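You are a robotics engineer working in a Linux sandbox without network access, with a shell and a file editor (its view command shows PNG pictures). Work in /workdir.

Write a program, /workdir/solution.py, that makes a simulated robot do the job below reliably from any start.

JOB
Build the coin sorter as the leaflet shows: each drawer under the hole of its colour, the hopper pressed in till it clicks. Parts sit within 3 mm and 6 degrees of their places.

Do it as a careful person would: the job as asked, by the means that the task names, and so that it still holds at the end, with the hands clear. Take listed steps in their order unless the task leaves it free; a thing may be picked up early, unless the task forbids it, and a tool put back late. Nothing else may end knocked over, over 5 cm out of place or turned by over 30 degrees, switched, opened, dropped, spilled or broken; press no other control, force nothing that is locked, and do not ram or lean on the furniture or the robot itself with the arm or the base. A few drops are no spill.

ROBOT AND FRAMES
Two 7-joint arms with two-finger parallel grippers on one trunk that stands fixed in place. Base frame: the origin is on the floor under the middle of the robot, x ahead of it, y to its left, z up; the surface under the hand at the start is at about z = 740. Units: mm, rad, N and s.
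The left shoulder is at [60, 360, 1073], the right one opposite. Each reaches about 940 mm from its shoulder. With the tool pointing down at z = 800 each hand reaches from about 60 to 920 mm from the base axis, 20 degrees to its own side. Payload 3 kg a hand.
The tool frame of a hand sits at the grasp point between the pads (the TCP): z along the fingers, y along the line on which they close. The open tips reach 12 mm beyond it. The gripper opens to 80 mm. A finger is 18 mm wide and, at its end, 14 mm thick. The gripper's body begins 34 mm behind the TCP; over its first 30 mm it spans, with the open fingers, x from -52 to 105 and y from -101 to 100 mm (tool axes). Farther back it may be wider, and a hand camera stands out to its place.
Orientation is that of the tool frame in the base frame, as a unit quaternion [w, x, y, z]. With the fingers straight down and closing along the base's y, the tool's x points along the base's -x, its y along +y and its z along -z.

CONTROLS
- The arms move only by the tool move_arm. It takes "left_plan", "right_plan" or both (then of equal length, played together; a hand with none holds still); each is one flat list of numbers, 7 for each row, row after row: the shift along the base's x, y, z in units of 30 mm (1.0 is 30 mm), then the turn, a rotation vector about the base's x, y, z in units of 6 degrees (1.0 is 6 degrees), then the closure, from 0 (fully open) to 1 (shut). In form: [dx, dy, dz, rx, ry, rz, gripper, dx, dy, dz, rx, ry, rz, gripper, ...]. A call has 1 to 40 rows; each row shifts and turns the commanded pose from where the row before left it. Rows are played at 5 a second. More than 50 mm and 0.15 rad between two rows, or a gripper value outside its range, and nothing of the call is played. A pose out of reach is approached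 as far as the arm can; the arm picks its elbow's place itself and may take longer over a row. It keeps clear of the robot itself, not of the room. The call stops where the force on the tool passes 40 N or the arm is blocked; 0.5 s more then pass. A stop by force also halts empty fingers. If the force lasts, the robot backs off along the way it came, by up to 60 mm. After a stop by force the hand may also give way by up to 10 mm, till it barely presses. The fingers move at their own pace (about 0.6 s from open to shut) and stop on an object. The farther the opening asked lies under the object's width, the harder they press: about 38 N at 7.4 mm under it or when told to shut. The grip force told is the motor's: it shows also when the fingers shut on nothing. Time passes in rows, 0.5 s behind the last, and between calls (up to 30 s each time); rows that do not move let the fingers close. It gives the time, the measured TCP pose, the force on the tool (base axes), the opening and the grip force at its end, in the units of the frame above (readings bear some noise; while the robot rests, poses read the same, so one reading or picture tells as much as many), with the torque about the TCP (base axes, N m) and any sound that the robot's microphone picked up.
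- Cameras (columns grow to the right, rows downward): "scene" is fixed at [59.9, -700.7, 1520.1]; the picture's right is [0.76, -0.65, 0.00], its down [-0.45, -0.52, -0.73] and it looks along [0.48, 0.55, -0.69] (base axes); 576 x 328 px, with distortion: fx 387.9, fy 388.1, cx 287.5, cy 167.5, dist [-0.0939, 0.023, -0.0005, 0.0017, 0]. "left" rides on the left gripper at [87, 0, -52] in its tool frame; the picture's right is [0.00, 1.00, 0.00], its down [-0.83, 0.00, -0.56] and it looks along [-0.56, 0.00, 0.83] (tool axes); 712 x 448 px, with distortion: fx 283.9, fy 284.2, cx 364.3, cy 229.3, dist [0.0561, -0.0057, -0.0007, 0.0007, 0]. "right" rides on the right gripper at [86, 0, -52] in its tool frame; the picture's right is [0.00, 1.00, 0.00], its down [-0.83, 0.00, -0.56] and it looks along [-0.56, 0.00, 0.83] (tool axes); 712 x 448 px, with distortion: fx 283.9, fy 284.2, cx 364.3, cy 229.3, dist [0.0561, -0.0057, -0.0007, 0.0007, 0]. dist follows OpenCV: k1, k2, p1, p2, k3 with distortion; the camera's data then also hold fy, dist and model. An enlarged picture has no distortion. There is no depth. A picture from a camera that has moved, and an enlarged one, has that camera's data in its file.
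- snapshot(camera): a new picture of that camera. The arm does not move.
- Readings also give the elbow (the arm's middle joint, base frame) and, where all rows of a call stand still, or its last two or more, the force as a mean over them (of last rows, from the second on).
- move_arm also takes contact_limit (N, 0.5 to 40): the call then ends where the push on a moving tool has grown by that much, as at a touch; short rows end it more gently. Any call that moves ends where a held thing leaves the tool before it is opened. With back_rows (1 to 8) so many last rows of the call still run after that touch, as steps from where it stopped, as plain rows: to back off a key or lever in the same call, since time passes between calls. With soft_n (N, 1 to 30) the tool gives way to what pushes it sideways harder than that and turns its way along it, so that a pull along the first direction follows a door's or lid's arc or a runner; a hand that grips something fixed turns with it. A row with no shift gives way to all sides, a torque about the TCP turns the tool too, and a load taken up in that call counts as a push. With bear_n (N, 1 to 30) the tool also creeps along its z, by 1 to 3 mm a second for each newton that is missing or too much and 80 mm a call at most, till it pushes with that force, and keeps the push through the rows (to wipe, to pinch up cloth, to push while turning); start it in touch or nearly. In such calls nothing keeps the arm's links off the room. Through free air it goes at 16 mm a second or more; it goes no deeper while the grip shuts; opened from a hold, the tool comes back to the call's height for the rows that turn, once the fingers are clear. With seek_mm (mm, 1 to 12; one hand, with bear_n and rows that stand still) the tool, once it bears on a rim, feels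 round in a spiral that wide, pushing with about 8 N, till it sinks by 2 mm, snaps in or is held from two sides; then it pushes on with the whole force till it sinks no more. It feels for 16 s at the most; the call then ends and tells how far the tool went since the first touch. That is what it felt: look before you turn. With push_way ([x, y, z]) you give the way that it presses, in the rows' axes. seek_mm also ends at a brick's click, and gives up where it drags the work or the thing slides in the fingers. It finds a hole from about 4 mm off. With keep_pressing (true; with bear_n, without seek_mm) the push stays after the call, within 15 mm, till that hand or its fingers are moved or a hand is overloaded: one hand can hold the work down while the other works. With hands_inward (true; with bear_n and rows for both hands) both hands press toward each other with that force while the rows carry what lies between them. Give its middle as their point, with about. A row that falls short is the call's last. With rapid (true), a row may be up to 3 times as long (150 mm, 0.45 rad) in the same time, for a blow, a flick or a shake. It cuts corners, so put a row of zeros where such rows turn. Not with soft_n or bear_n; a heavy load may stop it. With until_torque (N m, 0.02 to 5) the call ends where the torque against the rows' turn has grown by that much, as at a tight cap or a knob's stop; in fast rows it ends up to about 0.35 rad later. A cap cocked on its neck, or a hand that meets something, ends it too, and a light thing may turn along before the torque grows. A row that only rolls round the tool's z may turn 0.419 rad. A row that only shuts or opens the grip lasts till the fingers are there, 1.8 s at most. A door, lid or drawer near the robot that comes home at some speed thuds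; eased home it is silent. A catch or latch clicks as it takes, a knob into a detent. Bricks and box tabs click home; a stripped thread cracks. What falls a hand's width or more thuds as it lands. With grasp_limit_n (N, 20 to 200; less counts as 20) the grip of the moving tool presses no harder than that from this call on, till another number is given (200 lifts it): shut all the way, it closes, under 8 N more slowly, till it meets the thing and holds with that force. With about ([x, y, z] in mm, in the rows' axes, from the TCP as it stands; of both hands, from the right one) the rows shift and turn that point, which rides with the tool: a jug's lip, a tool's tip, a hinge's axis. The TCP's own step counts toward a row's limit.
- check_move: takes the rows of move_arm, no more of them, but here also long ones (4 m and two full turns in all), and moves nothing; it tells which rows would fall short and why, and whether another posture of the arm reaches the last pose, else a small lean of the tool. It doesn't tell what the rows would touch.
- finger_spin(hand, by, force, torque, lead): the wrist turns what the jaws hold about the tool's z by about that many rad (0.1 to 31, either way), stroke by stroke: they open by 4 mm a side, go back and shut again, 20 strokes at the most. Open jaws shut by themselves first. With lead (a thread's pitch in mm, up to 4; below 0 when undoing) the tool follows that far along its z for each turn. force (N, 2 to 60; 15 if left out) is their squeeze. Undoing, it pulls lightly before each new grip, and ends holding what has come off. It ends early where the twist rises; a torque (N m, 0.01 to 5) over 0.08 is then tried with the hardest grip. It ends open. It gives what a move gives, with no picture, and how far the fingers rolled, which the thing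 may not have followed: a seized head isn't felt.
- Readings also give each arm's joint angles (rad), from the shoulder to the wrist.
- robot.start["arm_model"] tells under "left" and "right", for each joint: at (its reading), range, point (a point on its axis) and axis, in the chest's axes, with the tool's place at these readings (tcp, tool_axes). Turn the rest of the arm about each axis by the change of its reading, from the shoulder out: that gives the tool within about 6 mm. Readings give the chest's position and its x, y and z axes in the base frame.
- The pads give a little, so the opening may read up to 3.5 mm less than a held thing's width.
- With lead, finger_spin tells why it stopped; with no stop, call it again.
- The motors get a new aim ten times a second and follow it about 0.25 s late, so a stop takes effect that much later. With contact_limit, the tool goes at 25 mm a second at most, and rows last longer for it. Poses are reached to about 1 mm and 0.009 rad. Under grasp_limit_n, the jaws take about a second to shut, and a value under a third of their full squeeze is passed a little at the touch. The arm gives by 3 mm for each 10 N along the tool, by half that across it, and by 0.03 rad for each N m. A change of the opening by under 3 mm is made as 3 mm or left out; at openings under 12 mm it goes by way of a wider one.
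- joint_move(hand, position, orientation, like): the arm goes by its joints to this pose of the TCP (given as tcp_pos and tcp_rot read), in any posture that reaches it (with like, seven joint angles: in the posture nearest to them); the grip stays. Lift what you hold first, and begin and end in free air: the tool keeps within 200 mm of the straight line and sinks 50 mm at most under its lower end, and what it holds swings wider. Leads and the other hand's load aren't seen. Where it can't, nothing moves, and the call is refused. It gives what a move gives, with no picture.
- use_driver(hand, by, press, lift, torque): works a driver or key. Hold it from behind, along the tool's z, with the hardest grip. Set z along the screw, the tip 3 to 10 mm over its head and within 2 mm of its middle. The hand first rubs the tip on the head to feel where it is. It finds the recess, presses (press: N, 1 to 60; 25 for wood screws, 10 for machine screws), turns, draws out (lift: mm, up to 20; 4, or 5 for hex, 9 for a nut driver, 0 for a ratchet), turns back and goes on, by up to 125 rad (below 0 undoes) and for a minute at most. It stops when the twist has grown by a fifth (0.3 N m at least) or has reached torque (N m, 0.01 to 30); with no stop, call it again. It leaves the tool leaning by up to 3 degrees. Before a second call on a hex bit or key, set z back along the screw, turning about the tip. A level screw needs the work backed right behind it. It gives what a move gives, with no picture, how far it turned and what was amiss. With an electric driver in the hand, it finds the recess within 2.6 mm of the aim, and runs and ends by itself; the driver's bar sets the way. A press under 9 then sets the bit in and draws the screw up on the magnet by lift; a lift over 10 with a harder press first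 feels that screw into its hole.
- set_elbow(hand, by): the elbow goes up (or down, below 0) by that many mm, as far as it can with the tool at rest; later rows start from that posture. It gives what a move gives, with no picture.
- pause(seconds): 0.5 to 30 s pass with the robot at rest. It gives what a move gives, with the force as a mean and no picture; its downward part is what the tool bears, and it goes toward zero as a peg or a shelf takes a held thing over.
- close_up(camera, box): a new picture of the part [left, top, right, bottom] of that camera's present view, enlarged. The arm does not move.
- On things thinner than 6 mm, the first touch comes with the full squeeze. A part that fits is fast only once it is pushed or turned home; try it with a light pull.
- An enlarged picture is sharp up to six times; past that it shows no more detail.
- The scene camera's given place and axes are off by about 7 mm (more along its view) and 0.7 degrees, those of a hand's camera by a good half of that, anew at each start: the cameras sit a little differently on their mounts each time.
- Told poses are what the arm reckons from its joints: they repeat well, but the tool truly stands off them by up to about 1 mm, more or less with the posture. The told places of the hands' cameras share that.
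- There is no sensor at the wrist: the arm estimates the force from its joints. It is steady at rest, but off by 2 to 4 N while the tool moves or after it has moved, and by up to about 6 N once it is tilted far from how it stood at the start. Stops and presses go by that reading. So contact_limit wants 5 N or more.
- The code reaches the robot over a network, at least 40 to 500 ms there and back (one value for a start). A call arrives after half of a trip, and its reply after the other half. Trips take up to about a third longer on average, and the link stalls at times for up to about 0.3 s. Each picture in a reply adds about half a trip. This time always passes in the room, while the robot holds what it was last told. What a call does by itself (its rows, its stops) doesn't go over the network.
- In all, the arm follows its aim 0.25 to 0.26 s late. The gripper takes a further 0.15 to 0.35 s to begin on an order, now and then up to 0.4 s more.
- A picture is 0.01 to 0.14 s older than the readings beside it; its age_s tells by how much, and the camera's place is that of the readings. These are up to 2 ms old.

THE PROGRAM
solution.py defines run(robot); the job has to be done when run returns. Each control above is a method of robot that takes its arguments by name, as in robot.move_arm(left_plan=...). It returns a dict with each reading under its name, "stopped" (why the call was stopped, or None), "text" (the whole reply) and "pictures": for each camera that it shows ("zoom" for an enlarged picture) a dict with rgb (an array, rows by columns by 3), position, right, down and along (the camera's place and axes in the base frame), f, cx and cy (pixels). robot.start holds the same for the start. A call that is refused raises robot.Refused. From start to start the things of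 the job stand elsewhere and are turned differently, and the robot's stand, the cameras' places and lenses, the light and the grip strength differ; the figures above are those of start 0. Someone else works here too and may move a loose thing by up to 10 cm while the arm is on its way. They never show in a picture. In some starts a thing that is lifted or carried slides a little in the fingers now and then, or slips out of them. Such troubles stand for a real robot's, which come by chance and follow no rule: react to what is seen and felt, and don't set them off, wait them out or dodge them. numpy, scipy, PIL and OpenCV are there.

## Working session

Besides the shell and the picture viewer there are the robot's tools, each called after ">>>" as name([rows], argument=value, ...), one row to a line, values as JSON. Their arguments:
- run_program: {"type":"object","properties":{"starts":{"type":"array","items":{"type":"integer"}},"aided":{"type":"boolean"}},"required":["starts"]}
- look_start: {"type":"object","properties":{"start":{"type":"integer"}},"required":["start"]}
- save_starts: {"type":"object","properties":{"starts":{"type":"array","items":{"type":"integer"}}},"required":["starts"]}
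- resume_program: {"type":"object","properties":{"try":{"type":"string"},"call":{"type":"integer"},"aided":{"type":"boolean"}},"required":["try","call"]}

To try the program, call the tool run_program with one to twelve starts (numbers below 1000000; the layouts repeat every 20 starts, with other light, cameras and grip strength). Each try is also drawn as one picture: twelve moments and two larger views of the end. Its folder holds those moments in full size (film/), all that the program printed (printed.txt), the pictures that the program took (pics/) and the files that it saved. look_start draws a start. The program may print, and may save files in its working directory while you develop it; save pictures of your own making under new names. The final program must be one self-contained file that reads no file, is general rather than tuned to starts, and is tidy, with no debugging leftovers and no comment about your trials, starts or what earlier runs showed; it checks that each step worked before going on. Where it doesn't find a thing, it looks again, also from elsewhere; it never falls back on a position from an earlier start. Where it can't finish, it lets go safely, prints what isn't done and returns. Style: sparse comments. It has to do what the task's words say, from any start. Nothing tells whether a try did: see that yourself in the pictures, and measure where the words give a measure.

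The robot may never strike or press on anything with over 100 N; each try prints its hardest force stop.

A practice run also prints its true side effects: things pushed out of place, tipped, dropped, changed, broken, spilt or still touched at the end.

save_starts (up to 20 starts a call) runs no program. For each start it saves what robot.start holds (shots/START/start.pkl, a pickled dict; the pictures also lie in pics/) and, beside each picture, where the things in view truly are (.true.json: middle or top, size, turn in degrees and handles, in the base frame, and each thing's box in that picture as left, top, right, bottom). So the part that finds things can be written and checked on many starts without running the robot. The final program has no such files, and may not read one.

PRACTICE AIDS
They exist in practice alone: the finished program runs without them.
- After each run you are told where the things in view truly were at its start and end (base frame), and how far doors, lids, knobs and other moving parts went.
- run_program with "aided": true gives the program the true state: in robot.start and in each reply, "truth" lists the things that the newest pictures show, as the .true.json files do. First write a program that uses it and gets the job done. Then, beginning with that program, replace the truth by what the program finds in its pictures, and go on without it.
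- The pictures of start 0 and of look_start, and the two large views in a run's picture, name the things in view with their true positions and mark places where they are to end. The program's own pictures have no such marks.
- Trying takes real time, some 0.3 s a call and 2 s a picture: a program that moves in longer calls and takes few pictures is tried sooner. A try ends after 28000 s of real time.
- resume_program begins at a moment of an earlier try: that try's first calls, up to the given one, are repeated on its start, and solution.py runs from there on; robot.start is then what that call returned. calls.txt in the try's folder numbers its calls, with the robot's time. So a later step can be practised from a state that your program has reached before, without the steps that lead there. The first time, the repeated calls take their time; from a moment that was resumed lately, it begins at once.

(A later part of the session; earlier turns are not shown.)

```bash
cd /workdir && ls && wc -l src/*.py && cat src/10_geom.py src/20_kit.py
```

```text
K.pkl
K2.pkl
K3.pkl
K4.pkl
cal1.py
cal2.py
cal3.py
cal4.py
data
dbg
dev
ev
evs
gview.py
kin.py
m.png
m2.png
m3.png
m_scene.png
mk
mont.py
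parts.py
pics
res
runs
shots
sm
solution.py
src
src_v1
src_v2
start0
tab.py
tri.py
  124 src/10_geom.py
  269 src/20_kit.py
  272 src/30_vision.py
  233 src/40_arm.py
  145 src/50_cell.py
  198 src/60_find.py
  258 src/70_handle.py
  242 src/80_build.py
   12 src/90_run.py
 1753 total
"""Build the coin sorter: dividers, ramp, pane, drawers, lid, hopper.

Lengths are mm, angles degrees, poses 4x4 matrices. The case frame has its origin on
the middle of the case's floor, x toward the back wall and y toward the green bay.
"""
import itertools
from collections import namedtuple
from contextlib import suppress
from functools import cache

import cv2
import numpy as np
from scipy.optimize import least_squares
from scipy.spatial.transform import Rotation


class Trouble(Exception):
    """A step did not work out."""


class Slipped(Exception):
    """A part has left the fingers."""


# ---------------------------------------------------------------- geometry

def at(x=0.0, y=0.0, z=0.0):
    T = np.eye(4)
    T[:3, 3] = x, y, z
    return T


def twist(move, turn):
    T = at(*move)
    T[:3, :3] = Rotation.from_rotvec(turn, degrees=True).as_matrix()
    return T


def rx(a):
    return twist((0, 0, 0), (a, 0, 0))


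def ry(a):
    return twist((0, 0, 0), (0, a, 0))


def rz(a):
    return twist((0, 0, 0), (0, 0, a))


inv, norm = np.linalg.inv, np.linalg.norm
DOWN = ry(180)


def put(T, points):
    return np.asarray(points, float) @ T[:3, :3].T + T[:3, 3]


def delta(A, B):
    """Shift and turn, in base axes, that take pose A to pose B."""
    return B[:3, 3] - A[:3, 3], Rotation.from_matrix(B[:3, :3] @ A[:3, :3].T).as_rotvec(degrees=True)


def near(A, B, mm, degrees):
    move, turn = delta(A, B)
    return norm(move) <= mm and norm(turn) <= degrees


def nudged(T, move, turn, about=None):
    about = T[:3, 3] if about is None else about
    return twist(about + move, turn) @ at(*-about) @ T


def route(stops, step=8.0):
    """Poses along straight lines from stop to stop."""
    poses = [stops[0]]
    for A, B in itertools.pairwise(stops):
        move, turn = delta(A, B)
        n = int(np.ceil(max(norm(move), 2.5 * norm(turn)) / step))
        poses += [nudged(A, move * k / n, turn * k / n) for k in range(1, n + 1)]
    return poses


def box(xs, ys, zs):
    """A box is the matrix that maps the cube from -1 to 1 onto it."""
    spans = np.array([xs, ys, zs], float)
    return at(*spans.mean(1)) @ np.diag([*np.ptp(spans, axis=1) / 2, 1])


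CUBE = np.array(list(itertools.product((-1, 1), repeat=3)), float)
NOTHING = np.zeros((0, 4, 4))


def corners(boxes):
    return np.vstack([put(b, CUBE) for b in boxes])


def clearance(A, B, enough=60.0):
    """Least gap between two sets of boxes, by separating axes."""
    d = B[None, :, :3, 3] - A[:, None, :3, 3]
    size_a, size_b = norm(A[:, :3, :3], axis=(1, 2)), norm(B[:, :3, :3], axis=(1, 2))
    i, j = np.nonzero(norm(d, axis=2) - size_a[:, None] - size_b < enough)
    if not len(i):
        return enough
    a, b = A[i, :3, :3].swapaxes(1, 2), B[j, :3, :3].swapaxes(1, 2)
    axes = np.concatenate([a, b, np.cross(a[:, :, None], b[:, None]).reshape(-1, 9, 3), d[i, j, None]], 1)
    axes /= norm(axes, axis=2, keepdims=True) + 1e-9
    reach = np.abs(axes @ np.concatenate([a, b], 1).swapaxes(1, 2)).sum(2)
    gaps = np.abs(axes @ d[i, j, :, None])[..., 0] - reach
    return min(enough, np.where(norm(axes, axis=2) > 0.5, gaps, -1e3).max(1).min())


def in_sight(points, eye, boxes, skin=0.15):
    """Which points the eye sees past the boxes, these shrunk by skin."""
    if not len(boxes):
        return np.ones(len(points), bool)
    W = inv(boxes)
    half = (1 - skin / norm(boxes[:, :3, :3], axis=1))[:, None]
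    start = points @ W[:, :3, :3].swapaxes(1, 2) + W[:, None, :3, 3]
    ray = (W[:, :3, :3] @ eye + W[:, :3, 3])[:, None] - start + 1e-12
    a, b = (-half - start) / ray, (half - start) / ray
    return ~(np.minimum(a, b).max(2).clip(0) < np.maximum(a, b).min(2).clip(None, 1)).any(0)


# ---------------------------------------------------------------- the kit

class Shape:
    """Solid boxes, and points with directions along the edges that a camera can see."""

    def __init__(self):
        self.boxes, self.points, self.ways = NOTHING, np.zeros((0, 3)), np.zeros((0, 3))

    def solid(self, xs, ys, zs):
        self.boxes = np.vstack([self.boxes, [box(xs, ys, zs)]])

    def edges(self, *path, step=3.0):
        for a, b in itertools.pairwise(np.array(path, float)):
            n = max(2, round(norm(b - a) / step))
            t = np.linspace(0, 1, n + 2)[1:-1, None]
            self.points = np.vstack([self.points, a + t * (b - a)])
            self.ways = np.vstack([self.ways, [(b - a) / norm(b - a)] * n])

    def outline(self, polygon, z, step=3.0):
        self.edges(*[(x, y, z) for x, y in [*polygon, polygon[0]]], step=step)

    def prism(self, polygon, zs, step=3.0):
        for z in zs:
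            self.outline(polygon, z, step)
        for x, y in polygon:
            self.edges((x, y, zs[0]), (x, y, zs[1]), step=step)

    def ring(self, x, y, z, radius, aspect=1.0, n=28):
        a = np.arange(n) * 2 * np.pi / n
        ways = np.c_[-np.sin(a), aspect * np.cos(a), 0 * a]
        self.points = np.vstack([self.points, radius * np.c_[np.cos(a), aspect * np.sin(a), 0 * a] + (x, y, z)])
        self.ways = np.vstack([self.ways, ways / norm(ways, axis=1)[:, None]])


def rectangle(xs, ys):
    return [(xs[0], ys[0]), (xs[1], ys[0]), (xs[1], ys[1]), (xs[0], ys[1])]


MAT, RIM = -10.2, 107.7
BAYS = {"green": 59.33, "yellow": 0.0, "red": -59.33}
DOTS_X, SLOT_X, SLOT_Y = -35.95, 12.85, 29.65


def case_shape():
    s = Shape()
    s.solid((-45, 44.8), (-92.7, 92.7), (MAT, 0))
    s.solid((38.8, 44.8), (-92.7, 92.7), (0, RIM))
    s.edges((-22, 92.7, 0), (-45, 92.7, 0), (-45, -92.7, 0), (-22, -92.7, 0), step=4)
    s.edges((-22, 86.8, 0), (38.8, 86.8, 0), (38.8, -86.8, 0), (-22, -86.8, 0), step=6)
    s.outline([(-22, 92.7), (44.8, 92.7), (44.8, -92.7), (-22, -92.7),
               (-22, -86.8), (38.8, -86.8), (38.8, 86.8), (-22, 86.8)], RIM, step=5)
    for side in (1, -1):
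        s.solid((-22, 44.8), (side * 86.8, side * 92.7), (0, RIM))
        s.solid((-21.2, -18.1), (side * 81.9, side * 86.8), (30, RIM))
        s.solid((-14.1, -10.9), (side * 81.9, side * 86.8), (30, RIM))
        s.edges((-22, side * 86.8, 28), (-22, side * 86.8, 0), (-22, side * 92.7, 0),
                (-22, side * 92.7, RIM), step=5)
        s.outline(rectangle((-2.28, 27.95), (side * SLOT_Y - 2.13, side * SLOT_Y + 2.13)), 0)
    for y in BAYS.values():
        s.ring(DOTS_X, y, 0, 5.89, 1.5, 20)
    return s


def finger_marks():
    """The borders of the black pads on the open fingers, in the tool frame."""
    s = Shape()
    for a, b in (((9.05, 49.15, 10.8), (9.55, 49.1, -4.3)), ((7.9, 47.95, -6.1), (-8, 47.95, -6.1)),
                 ((9.1, 47.9, -6), (8.4, 54, -5.7)), ((6.65, 40, 11.1), (7.9, 53.5, 10.4))):
        for side in (1, -1):
            s.edges(*np.array([a, b]) * (1, side, 1), step=1.5)
    return s


def slotted(block):
    """The four walls of a holder."""
    x, y = 1 - 5 / block[0, 0], 1 - 4.6 / block[1, 1]
    return [block @ box(xs, ys, (-1, 1)) for side in (1, -1)
            for xs, ys in (((side * x, side), (-1, 1)), ((-1, 1), (side * y, side)))]


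CASE, FINGER_MARKS = case_shape(), finger_marks()
HOLDERS = {"tall divider": at(46.2, 164.6) @ box((-7.3, 7.3), (-30.7, 30.7), (MAT, 8.5)),
           "short divider": at(-38.7, 164.6) @ box((-7.3, 7.3), (-30.7, 30.7), (MAT, 8.5)),
           "pane": at(65.8, -262.0) @ box((-6.8, 6.8), (-90.8, 90.8), (MAT, 5.8))}
BOARD = np.array(
    [box((-214, 96), (-380, 380), (MAT - 7, MAT)), box((-330, 500), (-800, 800), (MAT - 200, MAT - 7))]
    + [wall for block in HOLDERS.values() for wall in slotted(block)]
    + [at(-119, y) @ box((-15, 15), (-4, 4), (MAT, MAT + 11)) for y in (182, 312)]
    + [at(-44, y) @ box((-25, 25), (-4, 4), (MAT, MAT + 10)) for y in (-226, -298)])


def grid(xs, ys, *zs):
    return np.array(list(itertools.product(xs, ys, zs)), float)


def circle(x, y, z, radius, n=10):
    a = np.arange(n) * 2 * np.pi / n
    return np.c_[np.cos(a), np.sin(a), 0 * a] * radius + (x, y, z)


Grasp = namedtuple("Grasp", "pose width opening cost")


def pinch(point, yaw, tilt, width, opening, cost=0.0):
    """A grasp from above, turned by yaw; a positive tilt lifts the camera's side of the hand."""
    return Grasp(at(*point) @ rz(yaw) @ ry(tilt) @ DOWN, width, opening, cost)


class Part(Shape):
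    """A piece of the kit.

    seat is its place in the case frame; stations are the shifts from there at which it is lined up
    on the way in, and run_in those it is then pushed through.
    grasps can put it in; sites lists (points, axis, width) where it can be pinched at all.
    twins are the turns that leave it as it is.
    paint lists (points, colour, weight): where it shows a colour or, if the weight is negative, must not.
    """
    paint, stored, lying, round, twins, contrast = (), None, 0.0, False, (np.eye(4),), 10.0
    colour, opaque, watch, foot, turns, landmark, play = "pale", True, (), 0.0, (0, 45, -45), CASE, 2.2

    def __init__(self, name, seat, stations, run_in):
        super().__init__()
        self.name, self.seat, self.stations, self.run_in = name, seat, np.array(stations), np.array(run_in)

    def keep_in_holder(self, pose, holder):
        """The part starts in a holder of the board; stand is what shows of the two."""
        self.stored, self.stand = pose, Shape()
        if self.opaque:
            self.stand.boxes, self.stand.points, self.stand.ways = self.boxes, self.points, self.ways
        for a, b in itertools.pairwise(put(inv(pose) @ holder, CUBE[[1, 3, 7, 5, 1]])):
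            self.stand.edges(a, b, step=norm(b - a) / 30)


class Divider(Part):
    """Origin between the tips of its ears, x along the sheet."""
    contrast, watch, twins = 7.0, ((95, 55), (85, 50), (75, 45)), (np.eye(4), rz(180))

    def __init__(self, name, height, side):
        super().__init__(name, at(SLOT_X, side * SLOT_Y, height),
                         [(-66, 0, height - 13), (-0.3, 0, height - 13)], [(-0.3, 0, -1)])
        self.solid((-25.5, 25.5), (-2, 2), (-height, -9))
        self.solid((-13.5, 13.5), (-2, 2), (-height - 9, -height))
        half = [(0, -9), (19.3, -9), (19.3, -3), (21.2, 0), (25.5, 0), (25.5, -height),
                (14.9, -height), (14.9, -height - 6.5), (12.4, -height - 9), (0, -height - 9)]
        for side in (1, -1):
            self.solid((side * 19.9, side * 25.5), (-2, 2), (-9, 0))
            for y in (2, -2):
                self.edges(*[(side * x, y, z) for x, z in half])
            self.edges((side * 25.5, -2, 0), (side * 25.5, 2, 0), step=1)
        self.keep_in_holder(at(*HOLDERS[name][:2, 3], MAT + 11 + height) @ rz(-90), HOLDERS[name])
        self.grasps = [pinch((-19, 0, -17), 180, tilt, 4, 22, abs(tilt - 64) / 5) for tilt in (64, 60, 68, 56)]
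        self.sites = [(grid((-17, 0, 17), (0,), -17, -height / 2, 8 - height), 1, 4),
                      (grid((0,), (0,), *np.linspace(-18, 9 - height, 5)), 0, 51), ([(0, 0, -height - 5)], 0, 29.8)]


class Ramp(Part):
    """Origin under its middle, x from the green end to the red."""
    turns, play = (-90, -45, 0), 3.0
    HOLES = {"green": (-43.5, 11.0), "yellow": (7.5, 12.5), "red": (58.5, 14.0)}

    def __init__(self):
        super().__init__("ramp", at(SLOT_X, 0, 61.5) @ rz(-90) @ ry(15.1) @ at(-2),
                         [(-74, 3, 80), (0, 3, 78), (0, 0, 29)], [(0, 0, -2)])
        self.solid((-86, 86), (-18.9, 18.9), (0, 3.2))
        for side in (1, -1):
            self.solid((-86, 86), (side * 16, side * 18.9), (0, 15))
            self.outline(rectangle((-86, 86), (side * 16, side * 18.9)), 15, 5)
            self.edges((-86, side * 18.9, 15), (-86, side * 18.9, 0), (86, side * 18.9, 0), (86, side * 18.9, 15), step=5)
            self.edges((side * 86, -16, 3.2), (side * 86, 16, 3.2))
        self.paint = [(grid((-80, -70, -20, 32, 82), (-9, 0, 9), 3), "grey", 2),
                      (grid(range(-80, 81, 16), (-17.5, 17.5), 12), "grey", 1),
                      (np.r_[grid(range(-80, 81, 20), (-29, 29), 7), grid((-95, 95), (-9, 0, 9), 3)], "grey", -1)]
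        for colour, (x, radius) in self.HOLES.items():
            self.ring(x, 0, 3.2, radius)
            self.ring(x, 0, 3.2, radius + 5)
            self.paint.append((circle(x, 0, 3.2, radius + 2.2, 8), colour, 1))
        self.grasps = [pinch((x, -17.45, 17 + abs(tilt) / 9), yaw, tilt, 2.9, 18, abs(x + 15) / 20 + abs(tilt) / 6 + yaw / 90)
                       for x in (-10, -15, -20, -45, -52, -60) for yaw in (0, 180) for tilt in (0, -8, 8)]
        xs = range(-72, 73, 18)
        self.sites = [(grid(xs, (0,), 4, 10), 1, 37.8), (grid(xs, (-17.45, 17.45), 11), 1, 2.9),
                      (grid(xs, (-16, 16), 7.5), 2, 15), (grid((-78, 80), (0,), 1.6), 2, 3.2)]


class Pane(Part):
    """Origin on the middle of its top edge, x along the sheet."""
    opaque, contrast, watch = False, 6.0, ((25, 62), (35, 55), (45, 55))
    twins = [at(z=-37.5) @ turn @ at(z=37.5) for turn in (np.eye(4), rx(180), ry(180), rz(180))]

    def __init__(self):
        super().__init__("pane", at(-16.1, 0, 32.5 + 75) @ rz(90), [(-40, 0, 86), (0, 0, 84)], [(0, 0, -1)])
        self.solid((-85.7, 85.7), (-1.5, 1.5), (-75, 0))
        self.prism(rectangle((-85.7, 85.7), (-1.5, 1.5)), (-75, 0))
        self.keep_in_holder(at(*HOLDERS["pane"][:2, 3], MAT + 2 + 75) @ rz(90), HOLDERS["pane"])
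        self.grasps = [pinch((0, 0, -11), yaw, 0, 3, 22, yaw / 90) for yaw in (0, 180)]
        self.sites = [(grid(range(-76, 77, 38), (0,), -9, -66), 1, 3), (grid(range(-66, 67, 22), (0,), -37.5), 2, 75)]


class Drawer(Part):
    """Origin under the middle of its tray, the handle toward -x."""

    def __init__(self, colour):
        super().__init__(colour + " drawer", at(11.8, BAYS[colour], 0), [(-66, 0, 22)],
                         [(-63, 0, -0.3), (-40, 0, -0.3), (-0.5, 0, 0)])
        self.colour = colour
        self.solid((-27, 27), (-23.65, 23.65), (0, 3))
        for side in (1, -1):
            self.solid((-27, 22), (side * 23.55, side * 26.65), (0, 28))
            self.solid((side * 23.9, side * 27), (-23.65, 23.65), (0, 28))
        self.solid((-43.7, -27), (-4, 4), (5.7, 26.3))
        self.prism([(-27, -26.65), (22, -26.65), (27, -23.65), (27, 23.65), (22, 26.65), (-27, 26.65)], (0, 28))
        self.outline(rectangle((-23.9, 23.9), (-23.55, 23.55)), 28)
        self.prism(rectangle((-43.7, -27), (-4, 4)), (5.7, 26.3), 2)
        self.paint = [(grid((-24, -8, 8, 24), (-24, -8, 8, 24), 27), colour, 3),
                      (grid((-41, -37, -33), (0,), 24), colour, 1),
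                      (grid((-41, -36), (-22, -13, 13, 22), 20), colour, -1),
                      (np.r_[grid((-20, 0, 20), (-35, 35), 20), grid((35,), (-20, 0, 20), 20)], colour, -2)]
        self.grasps = [pinch((-42.5, 0, z), 180, tilt, 8, 24, abs(tilt - 34) / 3 + (z - 20) / 3)
                       for tilt in (34, 31, 37) for z in (20, 23)]
        self.sites = [(grid((-15, 0, 12), (0,), 7, 21), 1, 53.3), (grid((0,), (-16, 16), 7, 21), 0, 54),
                      (grid((-8, 8), (-25.1, 25.1), 22), 1, 3.1), (grid((25.5,), (0,), 22), 0, 3.1),
                      (grid((-39,), (0,), 12, 20), 1, 8), (grid((-10, 10), (-23, 23), 14), 2, 28)]


class Lid(Part):
    """Origin under the middle of its plate."""
    HOLE, colour, lying, foot, turns = (1.5, 59.8), "card", 10.0, 6.0, (0, 90)

    def __init__(self):
        super().__init__("lid", at(11.5, 0, RIM), [(-86, 0, 16), (0, 0, 14)], [(0, 0, -1)])
        self.solid((-33.5, 33.5), (-92.7, 92.7), (0, 6))
        self.solid((-1.5, 4.5), (-21, 13), (6, 56))
        self.prism(rectangle((-33.5, 33.5), (-92.7, 92.7)), (0, 6), 4)
        self.ring(*self.HOLE, 6, 17.7, n=40)
        self.paint = [(grid((-28, 28), range(-87, 88, 29), 6), "card", 2),
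                      (np.r_[circle(*self.HOLE, 6, 24), circle(1.5, -60, 6, 10, 5)], "card", 2),
                      (circle(*self.HOLE, 5, 9, 6), "card", -1.5),
                      (np.r_[grid((-41, 41), range(-87, 88, 29), 4), grid((-20, 0, 20), (-100, 100), 4)], "card", -2)]
        self.grasps = [pinch((1.5, -3.8, 27), yaw, tilt, 6, 26, tilt / 8 + (yaw > 0)) for yaw in (-90, 90) for tilt in (0, 12)]
        self.sites = [(grid((1.5,), (-3.8,), 27), 0, 6), (grid((0,), range(-75, 76, 25), 3), 0, 67),
                      (np.r_[grid((-26, 26), (-75, -40, 0, 35), 3), grid((0,), (-85, 85), 3)], 2, 6)]


class Hopper(Part):
    """Origin under its neck."""
    colour, round, play, twins = "orange", True, 4.0, [rz(turn) for turn in range(0, 360, 30)]

    def __init__(self, lid):
        super().__init__("hopper", lid.seat @ at(*lid.HOLE), [(-80, 0, 18), (0, 0, 16)], [(0, 0, 1.5)])
        self.landmark = Shape()
        self.landmark.boxes, self.landmark.points, self.landmark.ways = lid.seat @ lid.boxes, put(lid.seat, lid.points), lid.ways
        wall = [box((24.3, 26.4), (-6, 6), (20, 29.7)), box((15, 17), (-4, 4), (0, 6)),
                at(20.5, 0, 13) @ ry(34) @ box((-1, 1), (-5, 5), (-8.5, 8.5))]
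        self.boxes = np.vstack([rz(turn) @ np.array(wall) for turn in range(0, 360, 30)])
        self.ring(0, 0, 30, 27, n=48)
        self.ring(0, 0, 30, 23.8, n=48)
        self.ring(0, 0, 0, 14.4, n=32)
        self.paint = [(circle(0, 0, 30, 25, 16), "orange", 2), (circle(0, 0, 25, 36, 12), "orange", -1)]
        self.grasps = [pinch((0, 0, 26), yaw, 0, 54, 74, yaw > 0) for yaw in (-90, 90)]
        self.sites = [([(0, 0, 26)], 1, 54), ([(0, 0, 2)], 1, 31)]


TALL, SHORT = Divider("tall divider", 78, 1), Divider("short divider", 62, -1)
RAMP, PANE, LID = Ramp(), Pane(), Lid()
HOPPER = Hopper(LID)
DRAWERS = [Drawer(colour) for colour in BAYS]
LOOSE = [RAMP, *DRAWERS, LID, HOPPER]
ORDER = [SHORT, TALL, RAMP, PANE, *DRAWERS, LID, HOPPER]
```

```bash
cd /workdir && cat src/40_arm.py src/50_cell.py
```

```text
# ---------------------------------------------------------------- the arms

LENS = at(87, 0, -52) @ ry(-34) @ rz(90)
HAND = np.array([box((-21, 21), (-102, 102), (-60, -34)), box((-31, 31), (-104, 104), (-105, -60)),
                 box((-52, -28), (-18, 18), (-84, -48)), box((-44, 44), (-92, 92), (-200, -112)),
                 at(95, 0, -68) @ ry(-34) @ box((-13, 13), (-14, 14), (-13, 13)),
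                 at(56, 0, -84) @ ry(-25) @ box((-30, 30), (-5, 5), (-5, 5))])
FINGER = np.array([box((-9, 9), (0, 14), (-8, 12)), box((-10, 10), (3, 20), (-16, -8)),
                   box((-11, 11), (8, 26), (-34, -16))])


def fingers(width):
    one = at(y=width / 2) @ FINGER
    return np.vstack([one, rz(180) @ one])


def hand_boxes(width):
    return np.vstack([fingers(width), HAND])


@cache
def all_grasps(part):
    """Every way to pinch a part, the deep ones near its middle cheapest."""
    grasps = []
    for points, axis, width in part.sites:
        opening = min(80, width + 16)
        for point, turn, flip, back in itertools.product(points, range(0, 360, 15), (0, 180), (0, 6, 10.6)):
            pose = at(*point) @ (rz(90), np.eye(4), rx(90))[axis] @ ry(turn) @ rz(flip) @ at(z=-back)
            if clearance(pose @ hand_boxes(opening), part.boxes, 5) > 2:
                grasps.append(Grasp(pose, width, opening, back / 2 + norm(point - part.points.mean(0)) / 15))
    return grasps


def aimed(target, distance, yaw, slant):
    """Tool pose whose camera looks at target, slant degrees off the vertical, toward yaw."""
    return at(*target) @ rz(yaw) @ ry(34 - slant) @ DOWN @ ry(-34) @ at(z=-distance) @ rz(90) @ inv(LENS)


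class Arm:
    def __init__(self, robot, name):
        self.robot, self.name, self.side = robot, name, 1 if name == "left" else -1
        model = robot.start["arm_model"][name]
        chest = at(*robot.start["chest position"])
        chest[:3, :3] = np.array(robot.start["chest axes"]).T
        self.zero, self.limits = np.array(model["at"]), np.array(model["range"])
        self.pivots = put(chest, model["point"])
        self.spins = np.array(model["axis"]) @ chest[:3, :3].T
        self.spins /= norm(self.spins, axis=1)[:, None]
        self.tool = at(*model["tcp"])
        self.tool[:3, :3] = np.array(model["tool_axes"]).T
        self.tool = chest @ self.tool
        self.mount, self.drift, self.gain = np.eye(4), np.eye(4), 1.0
        self.held = self.hold = self.grasp = None
        self.sounds = []
        self.read(robot.start)
        self.grip = float(np.clip(1 - self.width / 80, 0, 1))

    def read(self, reply):
        self.reply = reply
        self.pose = at(*reply[self.name + "_tcp_pos"])
        self.pose[:3, :3] = Rotation.from_quat(np.roll(reply[self.name + "_tcp_rot"], -1)).as_matrix()
        self.joints = np.array(reply[self.name + "_joint angles"])
        self.width = reply[self.name + "_grip_width"]
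        self.force = np.array(reply[self.name + "_ft_force"])
        self.sounds += [reply["heard"]] if reply.get("heard") else []
        if self.held and self.width < 0.8 * self.grasp.width - 1.2:
            raise Slipped(f"the {self.held.name} slipped out of the hand")
        return reply["stopped"]

    def forward(self, q):
        """Tool poses, joint places and joint axes for rows of joint angles."""
        turns = Rotation.from_rotvec((self.spins * (q - self.zero)[..., None]).reshape(-1, 3))
        steps = np.tile(np.eye(4), (len(q), 7, 1, 1))
        steps[..., :3, :3] = turns.as_matrix().reshape(-1, 7, 3, 3)
        steps[..., :3, 3] = self.pivots - (steps[..., :3, :3] @ self.pivots[..., None])[..., 0]
        for k in range(1, 7):
            steps[:, k] = steps[:, k - 1] @ steps[:, k]
        places = (steps[..., :3, :3] @ self.pivots[..., None])[..., 0] + steps[..., :3, 3]
        return steps[:, 6] @ self.tool, places, (steps[..., :3, :3] @ self.spins[..., None])[..., 0]

    def solve(self, T, q, rounds=50, comfort=1.0):
        """Joint angles for pose T from rows of first guesses, and the room left to their limits."""
        low, high = self.limits.T
        for k in range(rounds):
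            poses, places, spins = self.forward(q)
            error = np.c_[(T[:3, 3] - poses[:, :3, 3]) / 300,
                          Rotation.from_matrix(T[:3, :3] @ poses[:, :3, :3].swapaxes(1, 2)).as_rotvec()]
            if not comfort and np.abs(error).max() < 1e-3:
                break
            Jt = np.concatenate([np.cross(spins, poses[:, None, :3, 3] - places) / 300, spins], 2)
            J = Jt.swapaxes(1, 2)
            back = Jt @ inv(J @ Jt + 2e-4 * np.eye(6))
            wish = -0.5 * ((2 * q - low - high) / (high - low)) ** 7 - q * (0, 0, 0.08, 0, 0.01, 0, 0)
            wish = wish[..., None] * comfort * (k < rounds - 6)
            step = (back @ (error[..., None] - J @ wish) + wish)[..., 0]
            q = (q + step / np.maximum(1, np.abs(step).max(1, keepdims=True) / 0.4)).clip(low, high)
        return q, np.where(norm(error, axis=1) < 3e-3, np.minimum(q - low, high - q).min(1), -1)

    def follow(self, poses, q):
        """Joint angles along a row of poses for each first posture, and the least room on the way."""
        path, room = [], 9.0
        for T in poses:
            q, left = self.solve(T, q, 6, comfort=0)
            path.append(q)
            room = np.minimum(room, left)
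        return np.array(path), room

    def strain(self, q, room):
        return 6 * (0.6 - room).clip(0) + np.abs(q[:, 2])

    def postures(self, T, then=()):
        """Good postures for pose T, best first, from which the poses in then are reached as well."""
        seeds = [[0.4, 0.5, 0, 2.0, q5, 0.9, q7] for q5 in (-1.5, 0, 1.5) for q7 in (-3, -1.5, 0, 1.5)]
        q, room = self.solve(T, np.array([self.joints, *seeds]))
        if room.max() > 0.12 and len(then):
            room = np.minimum(room, self.follow(route([T, *then], 40), q)[1])
        strain = self.strain(q, room)
        good = []
        for k in np.argsort(strain + 0.15 * np.abs(q - self.joints).max(1)):
            if room[k] > 0.12 and all(np.abs(q[k] - other).max() > 0.4 for _, other in good):
                good.append((strain[k], q[k]))
        return good

    def links(self, places):
        """Boxes round the forearm and the wrist."""
        boxes = []
        for a, b, radius in ((places[3], places[4], 60), (places[4], places[6], 52)):
            turn = Rotation.align_vectors([b - a], [(1, 0, 0)])[0].as_rotvec(degrees=True)
            boxes.append(twist(a, turn) @ box((0, norm(b - a) + 45), (-radius, radius), (-radius, radius)))
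        return np.array(boxes)

    def bulk(self):
        """The hand and what it holds, in the tool frame."""
        boxes = hand_boxes(self.width)
        return boxes if self.held is None else np.vstack([boxes, self.hold @ self.held.boxes])

    def clicked(self):
        return any("snap" in sound or "click" in sound for sound in self.sounds)

    def held_pose(self):
        return self.drift @ self.pose @ self.hold

    def body(self, q):
        """Boxes of the forearm, the hand and what it holds, at these joint angles."""
        (T,), (places,), _ = self.forward(q[None])
        return np.vstack([T @ self.bulk(), self.links(places)])

    def rows(self, move, turn, count, **options):
        row = [float(v) for v in (*move / count / 30, *turn / count / 6, self.grip)]
        for first in range(0, count, 40):
            plan = {self.name + "_plan": row * min(40, count - first)}
            if self.read(self.robot.move_arm(**plan, **options)):
                return False
        return True

    def move(self, T, speed=150.0, **options):
        """Go straight to T; False if the move was stopped."""
        move, turn = delta(self.pose, T)
        return self.rows(move, turn, int(max(norm(move), 5 * norm(turn)) * 5 / speed) + 1, **options)

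    def creep(self, T, speed=12.0, limit=7.0):
        """Go to T unless something is in the way; a stop that does not repeat is taken for noise."""
        stop = None
        while not self.move(T, speed, contact_limit=limit):
            if stop is not None and near(stop, self.pose, 4, 2):
                return False
            stop, speed = self.pose, min(speed, 10.0)
        return True

    def settle(self, T, mm=0.3, degrees=0.2):
        for _ in range(4):
            if near(self.pose, T, mm, degrees) or not self.move(T, 40):
                break

    def set_width(self, width):
        self.grip = float(np.clip(1 - width / 80, 0, 1))
        self.rows(np.zeros(3), np.zeros(3), 2)

    def jump(self, T, q):
        turn = np.roll(Rotation.from_matrix(T[:3, :3]).as_quat(), 1)
        return not self.read(self.robot.joint_move(
            hand=self.name, position=T[:3, 3].tolist(), orientation=turn.tolist(), like=q.tolist()))

    def swing(self, T, q, splits=2):
        """Go to T by the joints, in halves where the robot does not take the way in one."""
        try:
            return self.jump(T, q)
        except self.robot.Refused:
            if not splits:
                raise
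        middle = (self.joints + q) / 2
        return self.swing(self.forward(middle[None])[0][0], middle, splits - 1) and self.swing(T, q, splits - 1)

    def rest(self, seconds=0.5):
        self.read(self.robot.pause(seconds=seconds))

    def frame(self, points):
        """The part of the camera's picture that holds the points."""
        wide = self.robot.start["pictures"][self.name]
        size = np.array(wide["rgb"].shape[1::-1])
        low, high = np.zeros(2), size
        if points is not None:
            p = put(inv(self.pose @ LENS @ self.mount), points)
            p = p[:, :2] / np.maximum(p[:, 2:], 10)
            p *= 1 + wide["dist"][0] * (p ** 2).sum(1, keepdims=True).clip(0, 2)
            pixels = (p * wide["f"] + (wide["cx"], wide["cy"])).clip(0, size)
            span = size * np.clip(((np.ptp(pixels, axis=0) + 50) / size).max(), 0.2, 1)
            low = ((pixels.min(0) + pixels.max(0) - span) / 2).clip(0, size - span)
            high = low + span
        return [int(v) for v in (*low, *high)]

    def look(self, points=None, frame=None):
        self.rest()
        picture = self.robot.close_up(camera=self.name, box=frame or self.frame(points))["pictures"]["zoom"]
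        # The camera's place is taken from the tool's, so that the two stay rigid with each other.
        eye = self.pose[:3, 3] - inv(LENS)[:3, 3] @ np.array([picture[axis] for axis in ("right", "down", "along")])
        return View({**picture, "position": eye}, self.mount, self.pose @ fingers(self.width), self.gain)

    def sight_fingers(self):
        """Where the camera sees the open fingers; their white also sets its colour balance."""
        self.set_width(80)
        view = self.look(corners([self.pose @ box((-12, 14), (-64, 64), (-14, 18))]))
        view.hands = NOTHING
        guesses = spread(self.pose, at(*self.pose[:3, 3]) @ inv(at(*view.eye)) @ view.pose, x=(12, 1), y=(12, 1), z=(21, 3))
        T, score = search(FINGER_MARKS, guesses, [view], contrast=30, slack=(9, 9, 9, 0.6, 0.6, 0.6))
        if score < 0.4:
            return None
        white = view.project(put(T, [(9, y, z) for y in (51.7, -51.7) for z in range(-3, 9)]))[0]
        self.gain = self.gain * np.array((142, 140, 128)) / np.median(view.sample(view.rgb, white[None])[0], 0)
        pads = FINGER_MARKS.points.mean(0) + [(0, 49, 0), (0, -49, 0)]
        return put(inv(view.pose) @ T, pads), put(inv(view.told) @ self.pose, pads)


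# ---------------------------------------------------------------- the work place

TABLE = 740.0
LIFTS = (0, 30, 70, 130, 210)


class Cell:
    """What is known of the place, and safe travel in it."""

    def __init__(self, robot):
        self.robot = robot
        self.left, self.right = Arm(robot, "left"), Arm(robot, "right")
        self.case = None
        self.poses = {}

    def other(self, arm):
        return self.left if arm is self.right else self.right

    def things(self, *without):
        """Boxes of the case and of the parts that lie or sit somewhere."""
        parts = [T @ part.boxes for part, T in self.poses.items() if part not in without]
        return np.vstack([self.case @ CASE.boxes, *parts])

    def obstacles(self, *without):
        if self.case is None:
            return np.array([box((200, 1200), (-900, 900), (0, TABLE + 160))])
        leaflet = at(124, 0, MAT - 7) @ ry(24) @ box((0, 80), (-360, 360), (0, 295))
        return np.vstack([self.things(*without), self.case @ BOARD, [self.case @ leaflet]])

    def is_clear(self, bulk, poses, margin, obstacles):
        return all(clearance(T @ bulk, obstacles, margin + 1) > margin for T in poses)

    def arm_is_clear(self, arm, joints, obstacles, margin):
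        return all(clearance(arm.body(q), obstacles, margin + 1) > margin for q in joints)

    def ways(self, arm, T, then):
        """Clear ways to T as (start, end, posture), straight ones first; those have no posture."""
        idle = self.other(arm)
        obstacles = np.vstack([self.obstacles(), idle.body(idle.joints)])
        options, here, bulk = arm.postures(T, then), arm.pose, arm.bulk()
        if not options:
            return
        leeway = min(1.5, clearance(here @ bulk, obstacles) - 0.5)
        ups = [up for up in LIFTS if self.is_clear(bulk, route([here, at(z=up) @ here], 15), leeway, obstacles)]
        downs = [down for down in LIFTS if self.is_clear(bulk, route([T, at(z=down) @ T], 15), 1.0, obstacles)]
        pairs = [(at(z=up) @ here, at(z=down) @ T) for up, down in sorted(itertools.product(ups, downs), key=sum)]
        for start, end in pairs:
            if norm(delta(start, end)[1]) > 170 or not self.is_clear(bulk, route([start, end], 20), 14, obstacles):
                continue
            path, room = arm.follow(route([start, end], 30), arm.follow(route([here, start], 40), arm.joints[None])[0][-1])
            last, left = arm.follow(route([end, T, *then], 40), path[-1])
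            if min(room, left) < 0.1 or arm.strain(last[-1], left) > options[0][0] + (1.2 if arm.held else 0.4):
                break
            if self.arm_is_clear(arm, path[:, 0], obstacles, 10):
                yield start, end, None
                break
        for (start, end), (_, q) in itertools.product(pairs, options[:3]):
            (q0,), (room0,) = arm.solve(start, arm.joints[None], 14, comfort=0)
            (q1,), (room1,) = arm.solve(end, q[None], 14, comfort=0)
            path = np.linspace(q0, q1, int(np.abs(q1 - q0).max() / 0.08) + 2)
            if min(room0, room1) > 0.03 and self.arm_is_clear(arm, path, obstacles, 22):
                yield start, end, q1

    def travel(self, arm, T, then=()):
        """Bring the tool to T through free air, in a posture that also reaches the poses in then."""
        for start, end, q in itertools.islice(self.ways(arm, T, then), 4):
            try:
                done = (near(arm.pose, start, 2, 2) or arm.move(start)) and (
                    arm.move(end, 200) if q is None else arm.swing(end, q))
            except self.robot.Refused:
                continue
            if done and (near(end, T, 2, 2) or arm.move(T)) and near(arm.pose, T, 6, 3):
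                return
            raise Trouble(f"the {arm.name} arm did not get through: {arm.reply['stopped']}")
        raise Trouble(f"the {arm.name} arm has no clear way")

    def park(self, arm):
        T = at(380, 470 * arm.side, TABLE + 400) @ DOWN
        if not near(arm.pose, T, 30, 20):
            self.travel(arm, T)

    def view_from(self, arm, target, distance, directions, points=None):
        """A picture from the first of the (yaw, slant) directions that the arm can take up."""
        for yaw, slant in directions:
            try:
                self.travel(arm, aimed(target, distance, yaw, slant))
            except Trouble:
                continue
            return arm.look(points)
        raise Trouble(f"the {arm.name} camera cannot get a view")

    def find_case(self, arm):
        level = TABLE + 7 - MAT
        for x, y in ((620, -60), (480, -150), (760, -100), (600, 150), (600, -300)):
            view = self.view_from(arm, (x, y, level), 420, [(0, 16), (0, 30)])
            for T in find_dots(view, level):
                T, score = search(CASE, spread(T, T, x=(6, 2), y=(6, 2), c=(3, 1.5)), [view], blur=2.0)
                if score > 0.55:
                    self.case = T
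                    return
        raise Trouble("the case is not in sight")

    def calibrate(self, arm):
        """Find how the hand's camera sits on its mount, and the case, from several views."""
        self.park(self.other(arm))
        marks = arm.sight_fingers()
        if marks is not None:
            arm.mount = at(*(marks[1] - marks[0]).mean(0))
        if self.case is None:
            self.find_case(arm)
        seen = []
        for distance, yaw, slant in ((330, 0, 16), (260, 0, 46), (300, -70, 26), (260, 180, 0), (300, 50, 30),
                                     (330, -40, 40), (300, -25, 28), (380, -10, 35)):
            try:
                view = self.view_from(arm, put(self.case, (0, 0, 45)), distance, [(yaw * arm.side, slant)],
                                      corners(self.case @ CASE.boxes))
            except Trouble:
                continue
            across = at(*self.case[:3, 3] - view.eye) @ view.pose
            T, score = search(CASE, spread(self.case, across, x=(12, 2), y=(12, 2), z=(10, 5)), [view], blur=2.0)
            if score > 0.55:
                seen.append((view.told, inv(view.pose) @ T))
                arm.mount, self.case = solve_mount(seen, marks, self.case)
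            if len(seen) == 4:
                return
        if len(seen) < 2:
            raise Trouble(f"the {arm.name} camera could not be calibrated")


def solve_mount(seen, marks, case):
    """The camera's offset and the level case pose that agree best with all sightings."""
    def unpack(v):
        return twist(v[:3], v[3:6]), at(*v[6:9]) @ rz(v[9])

    def misfit(v):
        mount, T = unpack(v)
        errors = [np.r_[delta(T, told @ mount @ sighting)] / np.repeat((0.6, 0.12), 3) for told, sighting in seen]
        if marks is not None:
            errors.append(((put(mount, marks[0]) - marks[1]) / (0.1, 0.05, 0.3)).ravel())
        return np.concatenate([*errors, v[:3] / 5, v[3:6] / 0.5])

    first = np.r_[np.zeros(6), case[:3, 3], delta(np.eye(4), case)[1][2]]
    return unpack(least_squares(misfit, first, loss="soft_l1", f_scale=2).x)
```

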